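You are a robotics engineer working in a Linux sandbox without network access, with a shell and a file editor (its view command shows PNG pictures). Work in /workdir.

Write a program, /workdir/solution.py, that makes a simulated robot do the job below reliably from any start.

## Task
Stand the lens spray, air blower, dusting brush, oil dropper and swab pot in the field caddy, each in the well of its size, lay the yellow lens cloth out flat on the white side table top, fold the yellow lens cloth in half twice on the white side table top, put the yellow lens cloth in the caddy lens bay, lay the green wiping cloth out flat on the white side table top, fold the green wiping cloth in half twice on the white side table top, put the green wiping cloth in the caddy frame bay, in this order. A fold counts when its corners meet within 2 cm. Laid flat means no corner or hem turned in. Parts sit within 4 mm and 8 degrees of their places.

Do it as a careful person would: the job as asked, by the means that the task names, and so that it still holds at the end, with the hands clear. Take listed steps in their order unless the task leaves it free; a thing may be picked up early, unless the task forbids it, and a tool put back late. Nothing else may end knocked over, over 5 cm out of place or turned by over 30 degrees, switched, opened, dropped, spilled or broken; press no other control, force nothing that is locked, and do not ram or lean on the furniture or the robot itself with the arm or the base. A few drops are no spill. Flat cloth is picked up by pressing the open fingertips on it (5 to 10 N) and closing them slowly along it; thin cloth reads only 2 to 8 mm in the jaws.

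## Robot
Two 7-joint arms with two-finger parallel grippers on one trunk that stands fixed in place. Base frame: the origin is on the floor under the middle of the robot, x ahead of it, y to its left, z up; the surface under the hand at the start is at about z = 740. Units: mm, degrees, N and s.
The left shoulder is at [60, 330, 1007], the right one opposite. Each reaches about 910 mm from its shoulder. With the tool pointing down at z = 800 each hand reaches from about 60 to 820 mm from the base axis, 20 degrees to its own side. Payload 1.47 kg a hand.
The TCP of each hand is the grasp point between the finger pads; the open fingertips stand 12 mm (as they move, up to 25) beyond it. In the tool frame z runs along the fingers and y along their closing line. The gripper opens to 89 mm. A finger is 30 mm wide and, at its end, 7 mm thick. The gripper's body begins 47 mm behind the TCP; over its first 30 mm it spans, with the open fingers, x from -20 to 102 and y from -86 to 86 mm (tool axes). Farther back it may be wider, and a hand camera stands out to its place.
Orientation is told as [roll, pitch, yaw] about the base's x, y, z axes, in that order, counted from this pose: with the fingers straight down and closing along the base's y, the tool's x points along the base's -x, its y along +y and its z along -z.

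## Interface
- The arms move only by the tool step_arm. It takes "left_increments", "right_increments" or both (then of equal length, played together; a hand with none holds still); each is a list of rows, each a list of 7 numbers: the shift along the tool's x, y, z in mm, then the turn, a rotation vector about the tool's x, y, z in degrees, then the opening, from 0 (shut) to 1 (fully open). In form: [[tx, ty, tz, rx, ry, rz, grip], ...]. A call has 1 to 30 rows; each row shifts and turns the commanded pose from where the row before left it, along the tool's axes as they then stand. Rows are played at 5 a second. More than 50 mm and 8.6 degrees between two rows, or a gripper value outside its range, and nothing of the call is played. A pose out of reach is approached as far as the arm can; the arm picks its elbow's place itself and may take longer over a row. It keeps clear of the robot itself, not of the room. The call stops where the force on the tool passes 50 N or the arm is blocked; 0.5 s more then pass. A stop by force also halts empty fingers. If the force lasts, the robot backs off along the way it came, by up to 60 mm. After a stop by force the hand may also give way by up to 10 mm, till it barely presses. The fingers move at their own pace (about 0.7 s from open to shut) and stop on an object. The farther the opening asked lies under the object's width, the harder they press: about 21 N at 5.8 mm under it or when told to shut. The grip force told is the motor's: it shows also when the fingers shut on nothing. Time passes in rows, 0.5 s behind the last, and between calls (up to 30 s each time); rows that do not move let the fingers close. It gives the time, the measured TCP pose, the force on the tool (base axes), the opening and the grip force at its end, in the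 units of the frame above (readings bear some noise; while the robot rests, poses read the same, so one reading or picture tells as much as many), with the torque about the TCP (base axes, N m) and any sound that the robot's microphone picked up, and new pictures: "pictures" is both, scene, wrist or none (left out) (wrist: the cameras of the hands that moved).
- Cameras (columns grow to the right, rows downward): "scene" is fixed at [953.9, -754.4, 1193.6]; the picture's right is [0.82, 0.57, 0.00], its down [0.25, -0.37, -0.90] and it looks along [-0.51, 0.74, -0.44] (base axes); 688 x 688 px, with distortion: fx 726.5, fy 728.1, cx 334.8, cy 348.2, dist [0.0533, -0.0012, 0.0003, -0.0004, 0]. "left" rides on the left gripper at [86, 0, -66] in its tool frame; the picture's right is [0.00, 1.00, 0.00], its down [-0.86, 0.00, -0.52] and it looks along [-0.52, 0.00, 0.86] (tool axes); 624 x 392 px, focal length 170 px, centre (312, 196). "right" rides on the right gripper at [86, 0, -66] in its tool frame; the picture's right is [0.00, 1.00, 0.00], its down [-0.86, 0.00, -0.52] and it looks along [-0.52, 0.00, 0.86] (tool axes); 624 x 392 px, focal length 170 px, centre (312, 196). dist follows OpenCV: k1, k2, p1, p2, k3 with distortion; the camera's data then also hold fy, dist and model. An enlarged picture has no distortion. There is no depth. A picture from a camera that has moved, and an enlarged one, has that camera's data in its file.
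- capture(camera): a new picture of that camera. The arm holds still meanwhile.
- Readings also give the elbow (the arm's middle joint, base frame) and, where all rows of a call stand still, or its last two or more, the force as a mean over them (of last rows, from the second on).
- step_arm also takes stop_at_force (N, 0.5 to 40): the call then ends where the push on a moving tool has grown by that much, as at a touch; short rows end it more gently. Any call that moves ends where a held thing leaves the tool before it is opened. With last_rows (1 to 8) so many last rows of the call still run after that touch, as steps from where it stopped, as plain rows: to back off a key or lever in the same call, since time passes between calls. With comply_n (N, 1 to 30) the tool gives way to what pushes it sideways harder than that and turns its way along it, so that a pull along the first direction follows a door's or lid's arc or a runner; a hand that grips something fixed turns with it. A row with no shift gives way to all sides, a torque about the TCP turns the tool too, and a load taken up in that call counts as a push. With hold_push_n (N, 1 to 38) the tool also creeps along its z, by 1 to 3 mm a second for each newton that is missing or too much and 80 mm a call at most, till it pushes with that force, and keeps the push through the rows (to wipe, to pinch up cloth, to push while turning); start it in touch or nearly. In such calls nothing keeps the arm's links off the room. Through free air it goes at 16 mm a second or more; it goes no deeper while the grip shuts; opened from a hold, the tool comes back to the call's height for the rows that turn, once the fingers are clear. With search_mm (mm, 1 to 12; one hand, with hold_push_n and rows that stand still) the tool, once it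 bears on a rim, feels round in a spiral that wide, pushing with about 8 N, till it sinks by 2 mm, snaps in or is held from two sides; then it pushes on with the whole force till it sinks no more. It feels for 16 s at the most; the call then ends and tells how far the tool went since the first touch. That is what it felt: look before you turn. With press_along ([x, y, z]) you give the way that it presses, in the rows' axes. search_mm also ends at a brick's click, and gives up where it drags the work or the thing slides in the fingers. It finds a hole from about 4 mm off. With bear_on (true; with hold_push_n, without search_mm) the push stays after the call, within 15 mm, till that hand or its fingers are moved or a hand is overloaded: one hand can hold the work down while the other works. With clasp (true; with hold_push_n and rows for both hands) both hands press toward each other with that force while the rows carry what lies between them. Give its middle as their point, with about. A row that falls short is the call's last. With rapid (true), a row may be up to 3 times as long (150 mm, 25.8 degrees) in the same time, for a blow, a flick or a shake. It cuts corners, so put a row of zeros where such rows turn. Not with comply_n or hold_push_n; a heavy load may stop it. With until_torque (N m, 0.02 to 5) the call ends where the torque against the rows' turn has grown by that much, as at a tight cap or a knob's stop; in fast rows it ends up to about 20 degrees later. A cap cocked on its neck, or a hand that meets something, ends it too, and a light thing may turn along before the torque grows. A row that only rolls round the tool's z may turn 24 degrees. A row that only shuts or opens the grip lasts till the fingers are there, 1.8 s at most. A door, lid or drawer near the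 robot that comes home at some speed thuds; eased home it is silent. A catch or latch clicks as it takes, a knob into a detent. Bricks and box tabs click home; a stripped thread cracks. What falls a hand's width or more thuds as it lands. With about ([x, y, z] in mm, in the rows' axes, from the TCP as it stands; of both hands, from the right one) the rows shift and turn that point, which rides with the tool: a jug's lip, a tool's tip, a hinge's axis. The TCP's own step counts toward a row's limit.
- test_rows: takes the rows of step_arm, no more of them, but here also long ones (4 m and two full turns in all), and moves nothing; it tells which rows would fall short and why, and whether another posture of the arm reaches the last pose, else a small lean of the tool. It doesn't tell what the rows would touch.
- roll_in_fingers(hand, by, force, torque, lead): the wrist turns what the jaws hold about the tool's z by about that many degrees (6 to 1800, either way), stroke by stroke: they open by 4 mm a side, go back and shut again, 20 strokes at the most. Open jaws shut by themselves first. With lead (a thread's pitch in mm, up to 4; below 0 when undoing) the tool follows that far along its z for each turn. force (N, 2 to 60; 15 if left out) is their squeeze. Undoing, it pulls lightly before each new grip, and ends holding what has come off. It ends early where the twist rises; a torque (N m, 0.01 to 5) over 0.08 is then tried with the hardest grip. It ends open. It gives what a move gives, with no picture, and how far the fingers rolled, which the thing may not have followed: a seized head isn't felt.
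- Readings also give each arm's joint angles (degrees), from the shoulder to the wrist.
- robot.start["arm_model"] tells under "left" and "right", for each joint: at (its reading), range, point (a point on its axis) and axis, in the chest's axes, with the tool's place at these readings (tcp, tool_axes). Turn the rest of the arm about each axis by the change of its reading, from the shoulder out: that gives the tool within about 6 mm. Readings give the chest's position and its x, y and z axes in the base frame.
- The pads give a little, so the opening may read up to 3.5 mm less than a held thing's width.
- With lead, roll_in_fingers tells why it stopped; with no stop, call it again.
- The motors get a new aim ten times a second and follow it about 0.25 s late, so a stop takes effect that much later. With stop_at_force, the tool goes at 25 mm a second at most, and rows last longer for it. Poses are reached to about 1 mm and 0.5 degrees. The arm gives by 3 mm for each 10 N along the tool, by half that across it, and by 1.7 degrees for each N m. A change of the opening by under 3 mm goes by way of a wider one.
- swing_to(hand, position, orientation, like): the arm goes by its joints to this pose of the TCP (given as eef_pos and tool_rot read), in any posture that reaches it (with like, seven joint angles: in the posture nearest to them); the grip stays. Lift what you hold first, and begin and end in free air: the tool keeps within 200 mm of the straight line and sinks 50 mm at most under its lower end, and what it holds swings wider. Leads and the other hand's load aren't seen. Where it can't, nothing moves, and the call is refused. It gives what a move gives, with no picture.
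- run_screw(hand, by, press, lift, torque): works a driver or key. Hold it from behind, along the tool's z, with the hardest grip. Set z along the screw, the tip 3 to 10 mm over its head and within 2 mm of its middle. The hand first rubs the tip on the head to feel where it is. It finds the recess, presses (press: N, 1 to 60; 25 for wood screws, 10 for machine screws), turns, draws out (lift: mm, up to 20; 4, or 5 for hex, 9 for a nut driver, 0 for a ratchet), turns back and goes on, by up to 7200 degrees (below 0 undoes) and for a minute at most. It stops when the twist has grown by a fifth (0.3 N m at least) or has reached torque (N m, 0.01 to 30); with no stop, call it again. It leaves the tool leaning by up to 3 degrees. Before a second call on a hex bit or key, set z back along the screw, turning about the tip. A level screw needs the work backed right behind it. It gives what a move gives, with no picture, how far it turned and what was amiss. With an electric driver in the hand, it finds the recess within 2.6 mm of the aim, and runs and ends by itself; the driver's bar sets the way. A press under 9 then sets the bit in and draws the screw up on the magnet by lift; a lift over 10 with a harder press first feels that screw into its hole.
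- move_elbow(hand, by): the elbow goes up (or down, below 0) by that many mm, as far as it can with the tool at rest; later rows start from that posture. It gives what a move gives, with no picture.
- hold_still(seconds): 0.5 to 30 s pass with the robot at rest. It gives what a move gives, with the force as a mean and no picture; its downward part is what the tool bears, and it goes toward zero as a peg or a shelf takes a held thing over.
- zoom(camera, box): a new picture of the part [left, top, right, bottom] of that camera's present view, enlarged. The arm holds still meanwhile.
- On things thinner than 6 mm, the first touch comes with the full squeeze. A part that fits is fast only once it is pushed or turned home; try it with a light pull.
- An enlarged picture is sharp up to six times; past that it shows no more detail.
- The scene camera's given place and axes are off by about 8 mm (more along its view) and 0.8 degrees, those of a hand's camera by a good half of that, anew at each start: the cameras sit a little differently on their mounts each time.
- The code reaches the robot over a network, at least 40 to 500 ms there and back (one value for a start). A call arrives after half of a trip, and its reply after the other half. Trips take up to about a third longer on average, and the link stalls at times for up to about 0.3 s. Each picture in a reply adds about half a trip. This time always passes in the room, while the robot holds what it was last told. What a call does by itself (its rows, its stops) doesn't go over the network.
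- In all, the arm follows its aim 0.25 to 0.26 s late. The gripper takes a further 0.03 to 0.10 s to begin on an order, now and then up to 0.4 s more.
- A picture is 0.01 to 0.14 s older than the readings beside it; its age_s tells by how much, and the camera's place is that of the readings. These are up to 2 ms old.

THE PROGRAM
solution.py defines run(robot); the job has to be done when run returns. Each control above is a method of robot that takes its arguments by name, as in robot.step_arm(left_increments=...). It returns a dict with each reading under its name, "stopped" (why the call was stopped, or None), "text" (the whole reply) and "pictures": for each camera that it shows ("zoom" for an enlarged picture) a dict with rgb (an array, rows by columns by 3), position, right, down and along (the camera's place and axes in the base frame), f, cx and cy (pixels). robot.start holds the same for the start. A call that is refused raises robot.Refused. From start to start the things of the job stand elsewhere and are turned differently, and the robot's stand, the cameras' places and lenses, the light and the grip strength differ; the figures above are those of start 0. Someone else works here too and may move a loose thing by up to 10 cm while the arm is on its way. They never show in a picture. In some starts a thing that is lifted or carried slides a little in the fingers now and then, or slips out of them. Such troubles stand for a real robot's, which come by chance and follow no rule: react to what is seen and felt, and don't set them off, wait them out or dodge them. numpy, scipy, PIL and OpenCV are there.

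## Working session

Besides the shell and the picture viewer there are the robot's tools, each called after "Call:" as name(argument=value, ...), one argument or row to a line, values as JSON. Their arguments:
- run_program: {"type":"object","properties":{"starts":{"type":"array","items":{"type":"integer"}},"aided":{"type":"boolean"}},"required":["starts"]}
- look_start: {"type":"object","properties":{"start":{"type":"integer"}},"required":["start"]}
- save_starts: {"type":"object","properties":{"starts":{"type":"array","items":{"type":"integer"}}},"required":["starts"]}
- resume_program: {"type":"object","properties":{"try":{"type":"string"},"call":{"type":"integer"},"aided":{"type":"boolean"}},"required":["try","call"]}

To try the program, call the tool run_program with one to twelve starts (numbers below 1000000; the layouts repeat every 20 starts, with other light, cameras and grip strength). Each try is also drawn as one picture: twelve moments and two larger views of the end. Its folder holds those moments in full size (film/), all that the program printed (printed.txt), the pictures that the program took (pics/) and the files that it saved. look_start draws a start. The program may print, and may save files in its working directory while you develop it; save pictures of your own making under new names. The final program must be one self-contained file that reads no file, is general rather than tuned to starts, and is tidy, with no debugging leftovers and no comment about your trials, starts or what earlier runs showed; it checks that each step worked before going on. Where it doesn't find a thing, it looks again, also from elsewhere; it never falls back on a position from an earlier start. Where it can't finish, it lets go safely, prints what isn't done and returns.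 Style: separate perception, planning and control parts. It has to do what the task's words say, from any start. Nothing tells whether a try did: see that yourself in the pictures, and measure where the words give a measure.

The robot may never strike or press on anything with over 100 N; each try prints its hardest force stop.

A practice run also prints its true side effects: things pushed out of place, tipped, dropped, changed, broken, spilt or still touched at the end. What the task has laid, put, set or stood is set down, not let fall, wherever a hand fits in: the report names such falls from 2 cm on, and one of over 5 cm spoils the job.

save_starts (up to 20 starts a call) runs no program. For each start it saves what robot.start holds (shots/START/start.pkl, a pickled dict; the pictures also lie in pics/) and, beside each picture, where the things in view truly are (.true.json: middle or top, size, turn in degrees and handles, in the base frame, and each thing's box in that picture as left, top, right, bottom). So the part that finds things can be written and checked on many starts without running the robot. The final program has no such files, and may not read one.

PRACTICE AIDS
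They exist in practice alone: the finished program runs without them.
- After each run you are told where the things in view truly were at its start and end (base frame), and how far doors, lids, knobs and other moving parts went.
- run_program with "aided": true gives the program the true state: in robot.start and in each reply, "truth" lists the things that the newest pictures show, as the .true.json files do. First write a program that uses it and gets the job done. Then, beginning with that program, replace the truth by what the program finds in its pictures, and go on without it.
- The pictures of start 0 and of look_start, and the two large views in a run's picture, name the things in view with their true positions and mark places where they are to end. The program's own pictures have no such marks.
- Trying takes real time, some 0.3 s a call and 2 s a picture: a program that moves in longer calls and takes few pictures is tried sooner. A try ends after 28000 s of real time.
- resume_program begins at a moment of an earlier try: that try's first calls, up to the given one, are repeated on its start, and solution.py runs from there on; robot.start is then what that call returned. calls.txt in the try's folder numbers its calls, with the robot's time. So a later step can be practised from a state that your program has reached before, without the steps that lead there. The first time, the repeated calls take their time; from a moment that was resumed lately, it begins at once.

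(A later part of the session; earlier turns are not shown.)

```bash
cd /workdir; cat src/a_common.py src/f_arms.py src/i_job.py
```

```text
"""Packs the field caddy: five tools into their wells, two cloths laid flat, folded and stowed.

The file has four parts: what is known beforehand, perception, planning and control. The job
itself, which strings them together, comes last. Units are mm, degrees, N and s, in the base frame.
"""
import functools
import itertools
import re
from collections import namedtuple

import cv2
import numpy as np
from scipy import ndimage
from scipy.optimize import least_squares, minimize
from scipy.spatial.transform import Rotation

# ======================================================================================
# Known shapes and small helpers
# ======================================================================================

HANDS = ("left", "right")
SHOULDER = {"left": np.array([60.0, 330.0, 1007.0]), "right": np.array([60.0, -330.0, 1007.0])}
FULL_GAP = 89.0
UP = np.array([0.0, 0.0, 1.0])
TOOL_AT_ZERO = np.diag([-1.0, 1.0, -1.0])

# The hand cameras, in tool axes.
CAMERA_PLACE = np.array([86.0, 0.0, -66.0])
CAMERA_AXES = np.array([[0.0, 1.0, 0.0], [-0.856, 0.0, -0.518], [-0.518, 0.0, 0.856]]).T
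CAMERA_FOCAL, PICTURE_SIZE = 170.0, np.array([624.0, 392.0])

TABLE_Z = 740.0
TABLE_SIZE = np.array([570.0, 763.0])

# The caddy, in its own frame: x along it toward the wells, heights over the table.
CADDY_SIZE = np.array([456.0, 182.0])
CADDY_FLOOR, CADDY_RIM, CADDY_WALL = 4.0, 30.0, 34.0
BAY_SIZE = np.array([162.0, 176.0])

# profile: (height, radius) from the foot up; paint: (up to this height, colour);
# well: its middle in the caddy; hold: height of the TCP and how far it stays behind the axis;
# width: between the jaws; balance: the height at which it is taken when it has fallen over.
Tool = namedtuple("Tool", "name profile paint well well_radius hold width balance")
TOOLS = (
    Tool("lens spray", ((0, 16), (67, 16), (75, 9.5), (85, 9.5), (85.1, 6.5), (99, 6.5)),
         ((28, "white"), (58, "sky"), (99, "white")), (128.0, 0.0), 17.0, (62.0, 8.0), 32.0, 45.0),
    Tool("air blower", ((0, 19), (28, 19), (44, 22), (56, 22), (70, 17), (78, 6), (118, 2)),
         ((78, "red"), (118, "dark")), (192.0, 43.0), 20.0, (62.0, 8.0), 44.0, 48.0),
    Tool("dusting brush", ((0, 12), (58, 12), (82, 14.5), (88, 10), (90, 4)),
         ((46, "tan"), (58, "white"), (90, "dark")), (128.0, 60.0), 13.0, (59.0, 14.0), 24.0, 40.0),
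    Tool("oil dropper", ((0, 8), (42, 8), (45, 5), (54, 5), (54.1, 2.5), (64, 1.6)),
         ((45, "orange"), (64, "dark")), (128.0, -60.0), 9.0, (58.0, 3.0), 16.0, 34.0),
    Tool("swab pot", ((0, 24), (68, 24), (68.1, 25), (80, 25)),
         ((68, "blue"), (80, "white")), (192.0, -43.0), 25.0, (75.0, 5.0), 50.0, 45.0),
)

# bay: its middle in the caddy.
Cloth = namedtuple("Cloth", "name colour bay")
CLOTHS = (Cloth("yellow lens cloth", "yellow", (-144.0, 0.0)),
          Cloth("green wiping cloth", "green", (21.0, 0.0)))
CLOTH_SIDE = 253.0

# A hand's pose: the TCP, the bearing of its camera side, the fingers' lean toward that side, and
# their lean to the left of it.
Pose = namedtuple("Pose", "pos heading tilt roll", defaults=(0.0,))


class Trouble(Exception):
    """A step cannot be finished."""


def pose_at(xy, z, *angles):
    return Pose(at_height(xy, z), *(float(angle) for angle in (*angles, 0, 0)[:3]))


def raised(pose, z):
    return pose_at(pose.pos, z, *pose[1:])


def shifted_by(pose, shift):
    return pose_at(pose.pos[:2] + shift, pose.pos[2], *pose[1:])


def wrap(angle):
    return (angle + 180.0) % 360.0 - 180.0


def toward(angle):
    return np.array([np.cos(np.radians(angle)), np.sin(np.radians(angle))])


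def bearing(vector):
    return float(np.degrees(np.arctan2(vector[1], vector[0])))


def turned(angle):
    """The matrix of a turn in the table's plane."""
    c, s = toward(angle)
    return np.array([[c, -s], [s, c]])


def length(vector):
    return np.linalg.norm(vector, axis=-1)


def unit(vector):
    return vector / np.maximum(length(vector), 1e-9)[..., None]


def at_height(xy, z):
    xy = np.asarray(xy, float)[..., :2]
    return np.concatenate([xy, np.full(xy.shape[:-1] + (1,), float(z))], axis=-1)


def box_corners(size):
    return np.array([[1, 1], [-1, 1], [-1, -1], [1, -1]]) * np.asarray(size, float) / 2


def tool_axes(heading, tilt, roll=0.0):
    return Rotation.from_euler("ZYX", [heading, -tilt, 180.0 + roll], degrees=True).as_matrix()


def read_pose(reply, hand):
    """The measured TCP and tool axes of a hand."""
    spin = Rotation.from_euler("xyz", reply[hand + "_tool_rot"], degrees=True).as_matrix()
    return np.array(reply[hand + "_eef_pos"], float), spin @ TOOL_AT_ZERO


def fingertip(gap):
    """How far the fingertips stand beyond the TCP at this opening."""
    return float(np.sqrt(55.0 ** 2 - (gap / 2 - 9.0) ** 2) - 30.0)


def gripper_boxes(gap):
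    """The gripper as boxes (low corner, high corner) in tool axes; the first four are fingers."""
    half, tip = gap / 2, fingertip(gap)
    boxes = []
    for x, y0, y1, z0, z1 in ((15, half, half + 7, tip - 10, tip),
                              (16, half, half + 14, tip - 42, tip - 10),
                              (16, half - 3, half + 34, tip - 72, tip - 40),
                              (8, 0, half + 42, -100, tip - 60)):
        boxes += [((-x, y0, z0), (x, y1, z1)), ((-x, -y1, z0), (x, -y0, z1))]
    boxes += [((-22, -54, -80), (22, 54, -47)), ((-38, -54, -150), (38, 54, -80)),
              ((-60, -22, -122), (-30, 22, -78)), ((70, -16, -100), (108, 16, -62)),
              ((-45, -45, -260), (45, 45, -150))]
    return np.array(boxes, float)


class Frame:
    """A place and turn in the table's plane."""

    def __init__(self, origin, angle):
        self.origin, self.angle = np.array(origin, float), float(angle)

    def to_base(self, local):
        return self.origin + np.asarray(local, float) @ turned(self.angle).T

    def to_local(self, xy):
        return (np.asarray(xy, float)[..., :2] - self.origin) @ turned(self.angle)


# ======================================================================================
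# Control: the arms
# ======================================================================================

ROW_SHIFT, ROW_TURN, ROWS_A_CALL = 48.0, 8.3, 30
LEFT_LEAN = (22.0, 56.0)  # keeps the left elbow away from the wall beside the table


class Arms:
    """Moves the hands from Pose to Pose and takes their cameras' pictures."""

    def __init__(self, robot):
        self.robot, self.reply = robot, robot.start
        self.models = {hand: ArmModel(robot.start, hand) for hand in HANDS}
        self.mounts = {hand: np.zeros(6) for hand in HANDS}
        self.gap = {hand: FULL_GAP for hand in HANDS}
        self.aim, self.pose = {}, {}
        for hand in HANDS:
            self._take_reading(hand)

    def _take_reading(self, hand):
        """Goes on from where the hand is measured to be. The wrist joint tells the heading's lap."""
        pos, axes = self.aim[hand] = read_pose(self.reply, hand)
        wrist = self.joints(hand)[6] * (1 if hand == "left" else -1)
        about = bearing(pos - SHOULDER[hand]) + wrist
        heading, dip, roll = Rotation.from_matrix(axes).as_euler("ZYX", degrees=True)
        self.pose[hand] = Pose(pos, about + wrap(heading - about), -dip, wrap(roll - 180.0))

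    def _follow_reading(self, hand):
        """Keeps the believed command near the readings, so that small misses don't add up."""
        (pos, axes), (read_pos, read_axes) = self.aim[hand], read_pose(self.reply, hand)
        turn = Rotation.from_matrix(axes.T @ read_axes).as_rotvec()
        if length(read_pos - pos) > 8.0 or length(turn) > np.radians(3.0):
            self._take_reading(hand)
        else:
            self.aim[hand] = (pos + 0.25 * (read_pos - pos),
                              axes @ Rotation.from_rotvec(0.25 * turn).as_matrix())

    def position(self, hand):
        return np.array(self.reply[hand + "_eef_pos"], float)

    def lifted(self, hand, z):
        """The hand's present pose, raised to this height if it is lower; a long arm draws back for it."""
        pose = raised(self.pose[hand], max(self.pose[hand].pos[2], z))
        back = 5 * unit((SHOULDER[hand] - pose.pos)[:2])
        while 0 < reach_margin(hand, shifted_by(pose, back)) - reach_margin(hand, pose) and reach_margin(hand, pose) < 8:
            pose = shifted_by(pose, back)
        return pose

    def force(self, hand):
        return np.array(self.reply[hand + "_force"], float)

    def joints(self, hand):
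        return np.array(self.reply[hand + "_joint angles"], float)

    def opening(self, hand):
        return float(self.reply[hand + "_finger_gap"])

    def play(self, tracks, **options):
        """Plays equally long lists of (Pose, gap), one for each hand. Gives the reason of a stop, if any."""
        while any(tracks.values()):
            count, rows = ROWS_A_CALL, {}
            if "left" in tracks:
                count = self._mind_left_elbow([pose for pose, _ in tracks["left"][:count]])
            for hand, track in tracks.items():
                pos, axes = self.aim[hand]
                rows[hand + "_increments"] = []
                for pose, gap in track[:count]:
                    shift = axes.T @ (pose.pos - pos)
                    turn = Rotation.from_matrix(axes.T @ tool_axes(*pose[1:]))
                    turn = turn.as_rotvec(degrees=True)
                    shift *= min(1.0, ROW_SHIFT / max(length(shift), 1e-9))
                    turn *= min(1.0, ROW_TURN / max(length(turn), 1e-9))
                    rows[hand + "_increments"].append(np.r_[shift, turn, gap / FULL_GAP].tolist())
                    pos = pos + axes @ shift
                    axes = axes @ Rotation.from_rotvec(turn, degrees=True).as_matrix()
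                self.aim[hand], self.pose[hand], self.gap[hand] = (pos, axes), pose, gap
            self.reply = self.robot.step_arm(**rows, **options)
            fell_short = re.search(r"out of reach.*?row (\d+)", self.reply["text"])
            count = int(fell_short[1]) if fell_short else count
            for hand in tracks:
                if self.reply["stopped"] or fell_short or "hold_push_n" in options:
                    self._take_reading(hand)
                else:
                    self._follow_reading(hand)
            if self.reply["stopped"]:
                return self.reply["stopped"]
            tracks = {hand: track[count:] for hand, track in tracks.items()}
        return None

    def follow(self, routes, gap=None, step=44.0, eased=False, rest=0, **options):
        """Takes each hand through its list of poses, in step with the other one."""
        keys = np.array([[np.hstack(pose) for pose in (self.pose[hand], *route)]
                         for hand, route in routes.items()])
        legs = np.diff(keys, axis=1)
        effort = np.maximum(length(legs[..., :3]) / step, length(legs[..., 3:]) / 7.8).max(axis=0)
        if eased:
            marks = np.r_[0.0, np.cumsum(effort + 1e-6)]
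            count = int(np.ceil(marks[-1] * np.pi / 2))
            times = marks[-1] * (1 - np.cos(np.pi * np.arange(1, count + 1) / count)) / 2
        else:
            marks = np.r_[0.0, np.cumsum(np.maximum(np.ceil(effort), 1))]
            times = np.arange(1, marks[-1] + 1)
        times = np.r_[times, [marks[-1]] * rest]
        tracks = {}
        for hand, key in zip(routes, keys):
            states = np.array([np.interp(times, marks, column) for column in key.T]).T
            opening = self.gap[hand] if gap is None else gap
            tracks[hand] = [(Pose(state[:3], *state[3:]), opening) for state in states]
        return self.play(tracks, **options)

    def go(self, hand, *poses, **options):
        return self.follow({hand: poses}, **options)

    def set_gaps(self, hands, gap, rows=1, **options):
        """Opens or shuts the fingers evenly over so many rows."""
        return self.play({hand: [(self.pose[hand], float(value))
                                 for value in np.linspace(self.gap[hand], gap, rows + 1)[1:]]
                          for hand in hands}, **options)

    def reached(self, hand, pose, within=6.0):
        return length(self.position(hand) - pose.pos) < within

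    def _mind_left_elbow(self, poses):
        """Sets the left elbow so that it keeps its lean; gives for how many of these poses it will."""
        low, high = LEFT_LEAN
        for may_set in (True, False):
            leans = self.models["left"].leans_along(self.joints("left"), poses)
            strays = (leans < min(low, leans[0] - 3)) | (leans > max(high, leans[0] + 3))
            if not strays.any():
                return len(poses)
            if may_set:
                self.lean_elbow("left", np.clip(leans[0] + (low + high - leans.min() - leans.max()) / 2,
                                                low + 3, high - 3))
        return max(int(strays.argmax()) - 1, 2)

    def lean_elbow(self, hand, goal):
        model, angles = self.models[hand], self.joints(hand)
        overturned = hand == "left" and angles[1] > 0 and angles[0] > 0
        if overturned:
            angles = wrap(angles * (1, -1, 1, 1, 1, 1, 1) + (180, 0, 180, 0, 0, 0, 0))
        lean, wanted = model.lean(angles), model.with_lean(angles, goal)
        if lean < 10 or overturned: note('  lean', hand, lean, goal, model.lean(wanted), overturned)
        if lean < 10 or overturned:
            self._swing(hand, wanted)
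        elif abs(lean - model.lean(wanted)) > 4:
            elbows = [model.links(each)[0][3] for each in (angles, wanted)]
            self.reply = self.robot.move_elbow(hand=hand, by=float(elbows[1][2] - elbows[0][2]))

    def untwist_right_arm(self):
        """Brings the right arm back to its plain posture if it has begun to wind up. Needs free air."""
        angles, pose = self.joints("right"), self.pose["right"]
        ahead = bearing(pose.pos - SHOULDER["right"])
        if abs(self.models["right"].lean(angles)) > 12 or max(abs(angles[2]), abs(angles[4])) > 70:
            note('  untwist', angles)
            self._swing("right", np.array([ahead, 0, 0, 120, 0, 70, ahead - pose.heading]))

    def _swing(self, hand, like):
        try:
            self.reply = self.robot.swing_to(hand=hand, position=self.reply[hand + "_eef_pos"],
                                             orientation=self.reply[hand + "_tool_rot"],
                                             like=like.tolist())
        except self.robot.Refused:
            return
        self._take_reading(hand)

    def views(self):
        """The hand pictures that came with the last reply."""
        return [View(picture, hand, self.reply, self.mounts)
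                for hand, picture in self.reply["pictures"].items() if hand in HANDS]

    def look(self, hand, points=None):
        """A new picture of a hand's camera, enlarged to frame the points if any are given."""
        if points is None:
            picture = self.robot.capture(camera=hand)["pictures"][hand]
        else:
            box = framing_box(*read_pose(self.reply, hand), points)
            picture = self.robot.zoom(camera=hand, box=box)["pictures"]["zoom"]
        return View(picture, hand, self.reply, self.mounts)




# ======================================================================================
# The job
# ======================================================================================

def clear_hands(arms, lookout, tools):
    """Sets down whatever a hand still holds, and parks both hands."""
    for hand in HANDS:
        if arms.gap[hand] < arms.opening(hand) - 1.0:
            tools.give_up_load(hand)
    lookout.visit(FULL_GAP / 2, "none", **PARK)


def run(robot):
    arms = Arms(robot)
    lookout = Lookout(arms)
    tools, cloths = ToolWork(arms, lookout), ClothWork(arms, lookout)
    steps = [("look over the table", lookout.first_look),
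             ("stand the five tools in their wells", tools.stand_in_wells)]
    steps += [(f"lay flat, fold and stow the {cloth.name}", functools.partial(cloths.stow, cloth))
              for cloth in CLOTHS]
    try:
        while steps:
            steps[0][1]()
            print("Done:", steps.pop(0)[0])
    except (Trouble, robot.Refused) as trouble:
        print("Stopped:", trouble)
        for name, _ in steps:
            print("Not done:", name)
    clear_hands(arms, lookout, tools)
```

```bash
cd /workdir; cat src/g_tools.py
```

```text
# ======================================================================================
# Control: looking round, and standing the tools in their wells
# ======================================================================================

PARK = {"left": pose_at((300, 340), 1230, 0, 10), "right": pose_at((360, -300), 1000, 0, 15)}


class Lookout:
    """Keeps the scene up to date."""

    def __init__(self, arms):
        self.arms, self.scene = arms, Scene()

    def visit(self, gap=None, pictures="wrist", **poses):
        """Takes the empty hands up and over to these poses and gives the pictures from there."""
        arms = self.arms
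        arms.follow({hand: [arms.lifted(hand, HOVER_Z), pose] for hand, pose in poses.items()},
                    gap=gap, rest=3, pictures=pictures)
        views = arms.views()
        if "right" in poses:
            arms.untwist_right_arm()
        return views

    def free_hand(self, hand):
        """Parks the other hand, out of this one's way."""
        other = HANDS[hand == "left"]
        if not self.arms.reached(other, PARK[other]):
            self.visit(pictures="none", **{other: PARK[other]})

    def first_look(self):
        """Calibrates the hand cameras and finds the table, the caddy and the tools."""
        arms, scene = self.arms, self.scene
        views = arms.views()
        side = {hand: np.sign(arms.pose[hand].heading) for hand in HANDS}
        inward = (max(arms.position("left")[0], 500), min(arms.position("left")[1], 280))
        arms.go("left", pose_at(inward, 1020, 150 * side["left"]))
        arms.lean_elbow("left", np.mean(LEFT_LEAN))
        for left, right in ((((460, 270), 980, 90 * side["left"]), ((440, -110), 960, 95 * side["right"])),
                            (((440, 280), 1000, 0, 10), ((440, -110), 980, 0)),
                            (((500, 260), 960, -60), ((480, -150), 950, -80))):
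            views += self.visit(left=pose_at(*left), right=pose_at(*right))
        arms.mounts.update(calibrate_mounts(views))
        scene.table = find_table(views) or Frame((560, 0), 0)
        views += self.look_over(0)
        arms.mounts.update(calibrate_mounts(views))
        scene.table = find_table(views)
        note('mounts', arms.mounts, 'table', scene.table.origin, scene.table.angle)
        if scene.table is None:
            raise Trouble("the white side table was not found")
        self.find_caddy(views)
        self.find_tools(views)
        for cloth in CLOTHS:
            middle, radius = self.find_cloth(cloth, views)
            note(cloth.name, middle, radius, truth(cloth))
            scene.heaps[cloth] = Block(Frame(middle, 0), np.zeros(2), radius, TABLE_Z + 30)

    def look_over(self, round_number):
        """Pictures of the whole table, from other places in each round."""
        def over(x, y, z, heading, tilt):
            shift = 45.0 * toward(130.0 * round_number) * (round_number > 0)
            x, y = self.scene.table.to_base((x, y)) + shift
            return pose_at((np.clip(x, 400, 700), min(y, 280)), z, heading + 15 * (round_number % 3), tilt)

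        return (self.visit(left=over(-160, 150, 980, 0, 30), right=over(-120, -260, 950, -10, 30))
                + self.visit(left=over(-30, 130, 970, 20, 20), right=over(70, -250, 950, 20, 30)))

    def find_caddy(self, views=None):
        for round_number in range(1, 4):
            views = views or self.look_over(round_number)
            caddy = find_caddy(views)
            if caddy is not None:
                views.sort(key=lambda view: length(view.place[:2] - caddy.to_base((150, 0))))
                self.scene.caddy, quality = fit_caddy(views[:3], caddy, 8.0)
                note('caddy', self.scene.caddy.origin, self.scene.caddy.angle, quality)
                if quality > 0.25:
                    return
            views = None
        raise Trouble("the caddy was not found")

    def check_caddy(self, hand):
        """Measures the caddy from a hand that is over its wells. False if it isn't there."""
        corners = self.scene.caddy.to_base([(60, -95), (60, 95), (230, -95), (230, 95)])
        view = self.arms.look(hand, at_height(corners, TABLE_Z + CADDY_RIM))
        caddy, quality = fit_caddy([view], self.scene.caddy, 5.0)
        note('  caddy', caddy.to_base((150, 0)) - self.scene.caddy.to_base((150, 0)), caddy.angle, quality)
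        if quality > 0.18:
            self.scene.caddy = caddy
        return quality > 0.18

    def find_tools(self, views=None, round_number=1, doubted=None):
        """Finds each tool anew that isn't in its well. The doubted one may well have fallen over."""
        scene = self.scene
        views = views or self.look_over(round_number)
        for tool in TOOLS:
            if tool not in scene.seated:
                stance, like = find_standing(views, tool, scene.table)
                note(tool.name, stance and stance.foot[:2] - truth(tool), like)
                sure = like > (0.3 if tool == doubted else 0.13)
                scene.loose[tool] = stance if sure else self.search(tool, views)

    def search(self, tool, views):
        """Looks closely at each place that shows a tool's colour. Gives its stance, or None."""
        scene = self.scene
        fits = [fit_fallen(views, tool, spot) for spot in colour_spots(views, tool, scene.table)]
        note('  search', [(stance.foot + tool_height(tool) / 2 * stance.axis, like) for stance, like in fits], truth(tool, 3))
        for stance, _ in sorted(fits, key=lambda fit: -fit[1])[:3]:
            spot = stance.foot + main_band(tool)[1] * stance.axis
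            stance, like = fit_fallen(self.circle_round(spot), tool, spot)
            note('  close', stance.foot + tool_height(tool) / 2 * stance.axis, stance.axis * 100, like, truth(tool, 3), truth_tilt(tool))
            if like > 0.15:
                if stance.axis[2] > 0.98 and length(stance.foot - scene.seat(tool).foot) < 7:
                    scene.seated.add(tool)
                return standing(stance.foot, stance.foot[2]) if stance.axis[2] > 0.99 else stance
        return None

    def find_cloth(self, cloth, views=None):
        for round_number in range(1, 4):
            found = find_cloth(views or self.look_over(round_number), cloth, self.scene.table)
            if found is not None:
                return found
            views = None
        raise Trouble(f"the {cloth.name} was not found")

    def cloth_outline(self, cloth, place):
        """Looks at a cloth from straight above, beginning where it is believed to be."""
        arms, scene, best = self.arms, self.scene, None
        for count in range(4):
            by_caddy = scene.caddy.to_local(place)[1] < CADDY_SIZE[1] / 2
            hand, other = HANDS[::-1] if by_caddy else HANDS
            pose = viewing_pose(place, 290 if by_caddy else 370, 0, 10)
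            pose.pos[1] = min(pose.pos[1], scene.table.origin[1] + TABLE_SIZE[1] / 2 - 120)
            while reach_margin(hand, pose) < 10 and pose.pos[0] > 400:
                pose.pos[0] -= 20
            self.visit(None, "none", **{hand: pose, other: PARK[other]})
            frame = place + box_corners((260 if by_caddy else 360) + 80 * count)
            view = arms.look(hand, at_height(frame, TABLE_Z))
            outline, whole = find_outline(view, cloth, scene.table,
                                          at_height(place, TABLE_Z + 2 + CADDY_FLOOR * by_caddy))
            if outline is not None and whole and length(outline.middle - place) < 70:
                return outline
            best = outline or best
            place = self.find_cloth(cloth)[0] if outline is None else outline.middle
        if best is None:
            raise Trouble(f"the {cloth.name} was not found")
        return best

    def circle_round(self, spot):
        """Enlarged pictures of a spot from three sides."""
        hand = "left" if spot[1] > 0 and length((spot - SHOULDER["right"])[:2]) > 720 else "right"
        ahead, views = bearing(spot - SHOULDER[hand]), []
        self.free_hand(hand)
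        for turn in (180, -70, 70):
            pose = viewing_pose(spot[:2] + 85 * toward(ahead + turn), 295, ahead)
            pose.pos[1] = min(pose.pos[1], PARK["left"].pos[1])
            while reach_margin(hand, pose) < 10 and length(pose.pos[:2]) > 500:
                pose.pos[:2] -= 20 * toward(ahead)
            self.visit(FULL_GAP, "none", **{hand: pose})
            views.append(self.arms.look(hand, spot + at_height(box_corners(180), 0)))
        return views


class ToolWork:
    """Stands the tools in their wells. The left hand helps only where the right one can't reach."""

    def __init__(self, arms, lookout):
        self.arms, self.lookout, self.scene = arms, lookout, lookout.scene

    def stand_in_wells(self):
        scene, setbacks = self.scene, 0
        while len(scene.seated) < len(TOOLS):
            loose = [tool for tool in TOOLS if tool not in scene.seated]
            astray = [tool for tool in loose if scene.loose[tool] is None or scene.loose[tool].axis[2] < 0.99]
            tool = (astray or loose)[0]
            if scene.loose[tool] is not None:
                if tool in astray:
                    self.recover(tool)
                elif self.stand_in_well(tool):
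                    continue
            setbacks += 1
            if setbacks > 20:
                raise Trouble(f"the {tool.name} could not be stood in its well")
            self.lookout.find_tools(round_number=setbacks, doubted=tool)

    def stand_in_well(self, tool):
        """False if the upright tool doesn't end in its well."""
        scene, blocks = self.scene, self.scene.blocks(tool)
        hold = plan_hold("right", tool, scene.loose[tool].foot, 20, blocks)
        if hold is None:
            self.recover(tool)
            return False
        end = plan_hold("right", tool, scene.seat(tool).foot, 8, blocks, [hold.pose.tilt])
        if end is None:
            self.shift_one_of(self.neighbours(tool, scene.seat(tool).foot))
            return False
        hold = self.hover(tool, hold)
        return hold is not None and self.take(hold) and self.insert(tool, hold, end)

    def holds(self, hold):
        return abs(self.arms.opening(hold.hand) - hold.width) < max(0.25 * hold.width, 4.5)

    def hover(self, tool, hold):
        """Measures a tool from just above it. Gives the hold set right, or None if it isn't there."""
        arms, hand, stance = self.arms, hold.hand, self.scene.stance(tool)
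        self.lookout.free_hand(hand)
        arms.go(hand, arms.lifted(hand, HOVER_Z), raised(hold.pose, HOVER_Z), gap=hold.gap, rest=3)
        found, quality = fit_tool([arms.look(hand, box_round(stance, tool, 20))], tool, stance, 12.0)
        note(tool.name, hand, hold.pose, 'room', clearance(hold.pose, hold.gap, self.scene.blocks(tool)), 'hover', found.foot + tool_height(tool) / 2 * found.axis - truth(tool, 3), quality)
        if quality < 0.27:
            return None
        self.scene.loose[tool] = found
        return hold._replace(pose=hold.pose._replace(pos=hold.pose.pos + found.foot - stance.foot))

    def take(self, hold):
        """Comes down round a tool and shuts the fingers. False, and open again, if it isn't held."""
        arms, hand, pose = self.arms, hold.hand, hold.pose
        stopped = (arms.go(hand, raised(pose, min(pose.pos[2] + 65, HOVER_Z)), step=30)
                   or arms.go(hand, pose, step=10, stop_at_force=6))
        if not stopped and arms.reached(hand, pose):
            arms.set_gaps([hand], hold.width + 3)
            arms.set_gaps([hand], 0.0)
            note('  closed', arms.opening(hand), arms.force(hand), arms.position(hand) - pose.pos)
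            if self.holds(hold):
                return True
            arms.set_gaps([hand], hold.gap)
        note('  not taken', stopped, arms.position(hand) - pose.pos)
        return False

    def carry(self, tool, hold, end):
        """Takes the held tool to just above the end pose. False if it is lost."""
        arms, scene, hand = self.arms, self.scene, hold.hand
        load = in_hand(tool_skin(tool, scene.loose[tool]), arms.pose[hand])
        scene.loose[tool] = None
        scene.seated.discard(tool)
        route = low_route(arms.pose[hand], end.pose, load, scene.blocks())
        if not arms.go(hand, *route, eased=True, rest=2) and self.holds(hold):
            return True
        self.give_up_load(hand)
        return False

    def give_up_load(self, hand):
        """Sets down on the free table whatever still hangs in the fingers."""
        arms = self.arms
        note('  lost', arms.opening(hand), arms.position(hand))
        if arms.opening(hand) > 1.5:
            spots, free = free_spots(self.scene)
            high = arms.lifted(hand, HOVER_Z + 30)
            handy = over_table(self.scene.table, spots, 90) & (length((spots - SHOULDER[hand])[:, :2]) < 680)
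            spot = spots[(np.minimum(free, 100) + 60 * handy - length(spots - high.pos) / 10).argmax()]
            arms.go(hand, high, pose_at(spot, high.pos[2], high.heading, high.tilt), eased=True)
            arms.go(hand, raised(arms.pose[hand], TABLE_Z + 20), step=10, stop_at_force=3)
            arms.set_gaps([hand], 60.0, 3)
        arms.go(hand, arms.lifted(hand, HOVER_Z))

    def insert(self, tool, hold, end):
        """Carries the held tool to its well, lowers it in and lets go. False if it doesn't end there."""
        arms, scene, hand = self.arms, self.scene, hold.hand
        behind = (hold.pose.pos - arms.position(hand))[:2] @ toward(hold.pose.heading)
        if not self.carry(tool, hold, end):
            return False
        if not self.lookout.check_caddy(hand):
            self.give_up_load(hand)
            self.lookout.find_caddy()
            return False
        foot = scene.seat(tool).foot - at_height(behind * toward(end.pose.heading), 0.0)
        if not self.feel_into_well(end._replace(pose=holding_pose(tool, foot, *end.pose[1:3]))):
            self.give_up_load(hand)
            return False
        arms.set_gaps([hand], end.gap, 2)
        arms.go(hand, arms.lifted(hand, HOVER_Z), eased=True, rest=2)
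        self.lookout.check_caddy(hand)
        seat = scene.seat(tool)
        _, quality = fit_tool([arms.look(hand, box_round(seat, tool, 15))], tool, seat, 2.0)
        note('  seated', quality, truth(tool, 3), truth_tilt(tool))
        if quality > 0.25:
            scene.seated.add(tool)
        return tool in scene.seated

    def feel_into_well(self, end):
        """Lowers the held tool till it stands on the well's floor, trying round about if it meets the rim."""
        arms, hand, pose = self.arms, end.hand, end.pose
        shifts = [np.zeros(2)] + [radius * toward(turn) for radius, count in ((1.4, 6), (2.8, 10), (4.4, 14))
                                  for turn in np.arange(count) * 360 / count * (count / 2 + 1) % 360 + radius * 20]
        for shift in shifts:
            aim = pose_at(pose.pos[:2] + shift, pose.pos[2] - 3, pose.heading, pose.tilt)
            over = raised(aim, max(arms.position(hand)[2] + 3, pose.pos[2] + CADDY_RIM))
            arms.go(hand, over, raised(over, over.pos[2] - 2), aim, step=5, stop_at_force=4)
            high = arms.position(hand)[2] - pose.pos[2]
            note('  high', high, shift, arms.position(hand)[:2] - aim.pos[:2], arms.opening(hand))
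            if not self.holds(end):
                return False
            if high < 17:
                return True
        return False

    def neighbours(self, tool, place):
        """The other tools near a place, the nearest first."""
        distances = {other: length((stance.foot - place)[:2]) for other in TOOLS if other != tool
                     for stance in [self.scene.stance(other)] if stance is not None}
        return [other for other in sorted(distances, key=distances.get) if distances[other] < 170]

    def recover(self, tool):
        """Brings a tool that has fallen, or is hard to get at, a step nearer to standing free."""
        scene = self.scene
        if self.shift_one_of([tool]):
            return
        stance = scene.stance(tool)
        near = self.neighbours(tool, stance.foot + tool.balance * stance.axis)
        if near and plan_shifting(tool, scene, near):
            if self.shift_one_of([other for other in near if plan_shifting(tool, scene, [other])] + near):
                return
        rolling = plan_rolling(tool, scene)
        note('  rolling', rolling)
        if rolling is not None and stance.axis[2] < 0.99:
            self.roll(*rolling)

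    def shift_one_of(self, tools):
        """Moves the first of these tools that can be taken to the free table. False if none can."""
        for tool in tools:
            plan = plan_shifting(tool, self.scene)
            note('  shift', tool.name, plan)
            if plan is not None:
                hold, end = self.hover(tool, plan[0]), plan[1]
                if hold is not None and self.take(hold) and self.carry(tool, hold, end):
                    self.set_down(end)
                    note('  set down', truth(tool, 3), truth_tilt(tool), np.round(self.arms.reply[end.hand + '_joint angles']))
                return True
        return False

    def set_down(self, end):
        arms, hand = self.arms, end.hand
        arms.go(hand, raised(end.pose, end.pose.pos[2] - 10), step=5, stop_at_force=3)
        arms.set_gaps([hand], end.gap, 3)
        pose = arms.pose[hand]
        arms.go(hand, pose._replace(pos=pose.pos - 45 * tool_axes(*pose[1:])[:, 2]), step=20)

    def roll(self, hand, pose, way):
        arms = self.arms
        self.lookout.free_hand(hand)
        arms.go(hand, arms.lifted(hand, HOVER_Z), raised(pose, HOVER_Z), gap=0.0)
        arms.go(hand, raised(pose, pose.pos[2] + 25))
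        if arms.go(hand, raised(pose, pose.pos[2] - 6), step=5, stop_at_force=2):
            arms.go(hand, shifted_by(arms.pose[hand], 40 * way), step=4, hold_push_n=3)
```

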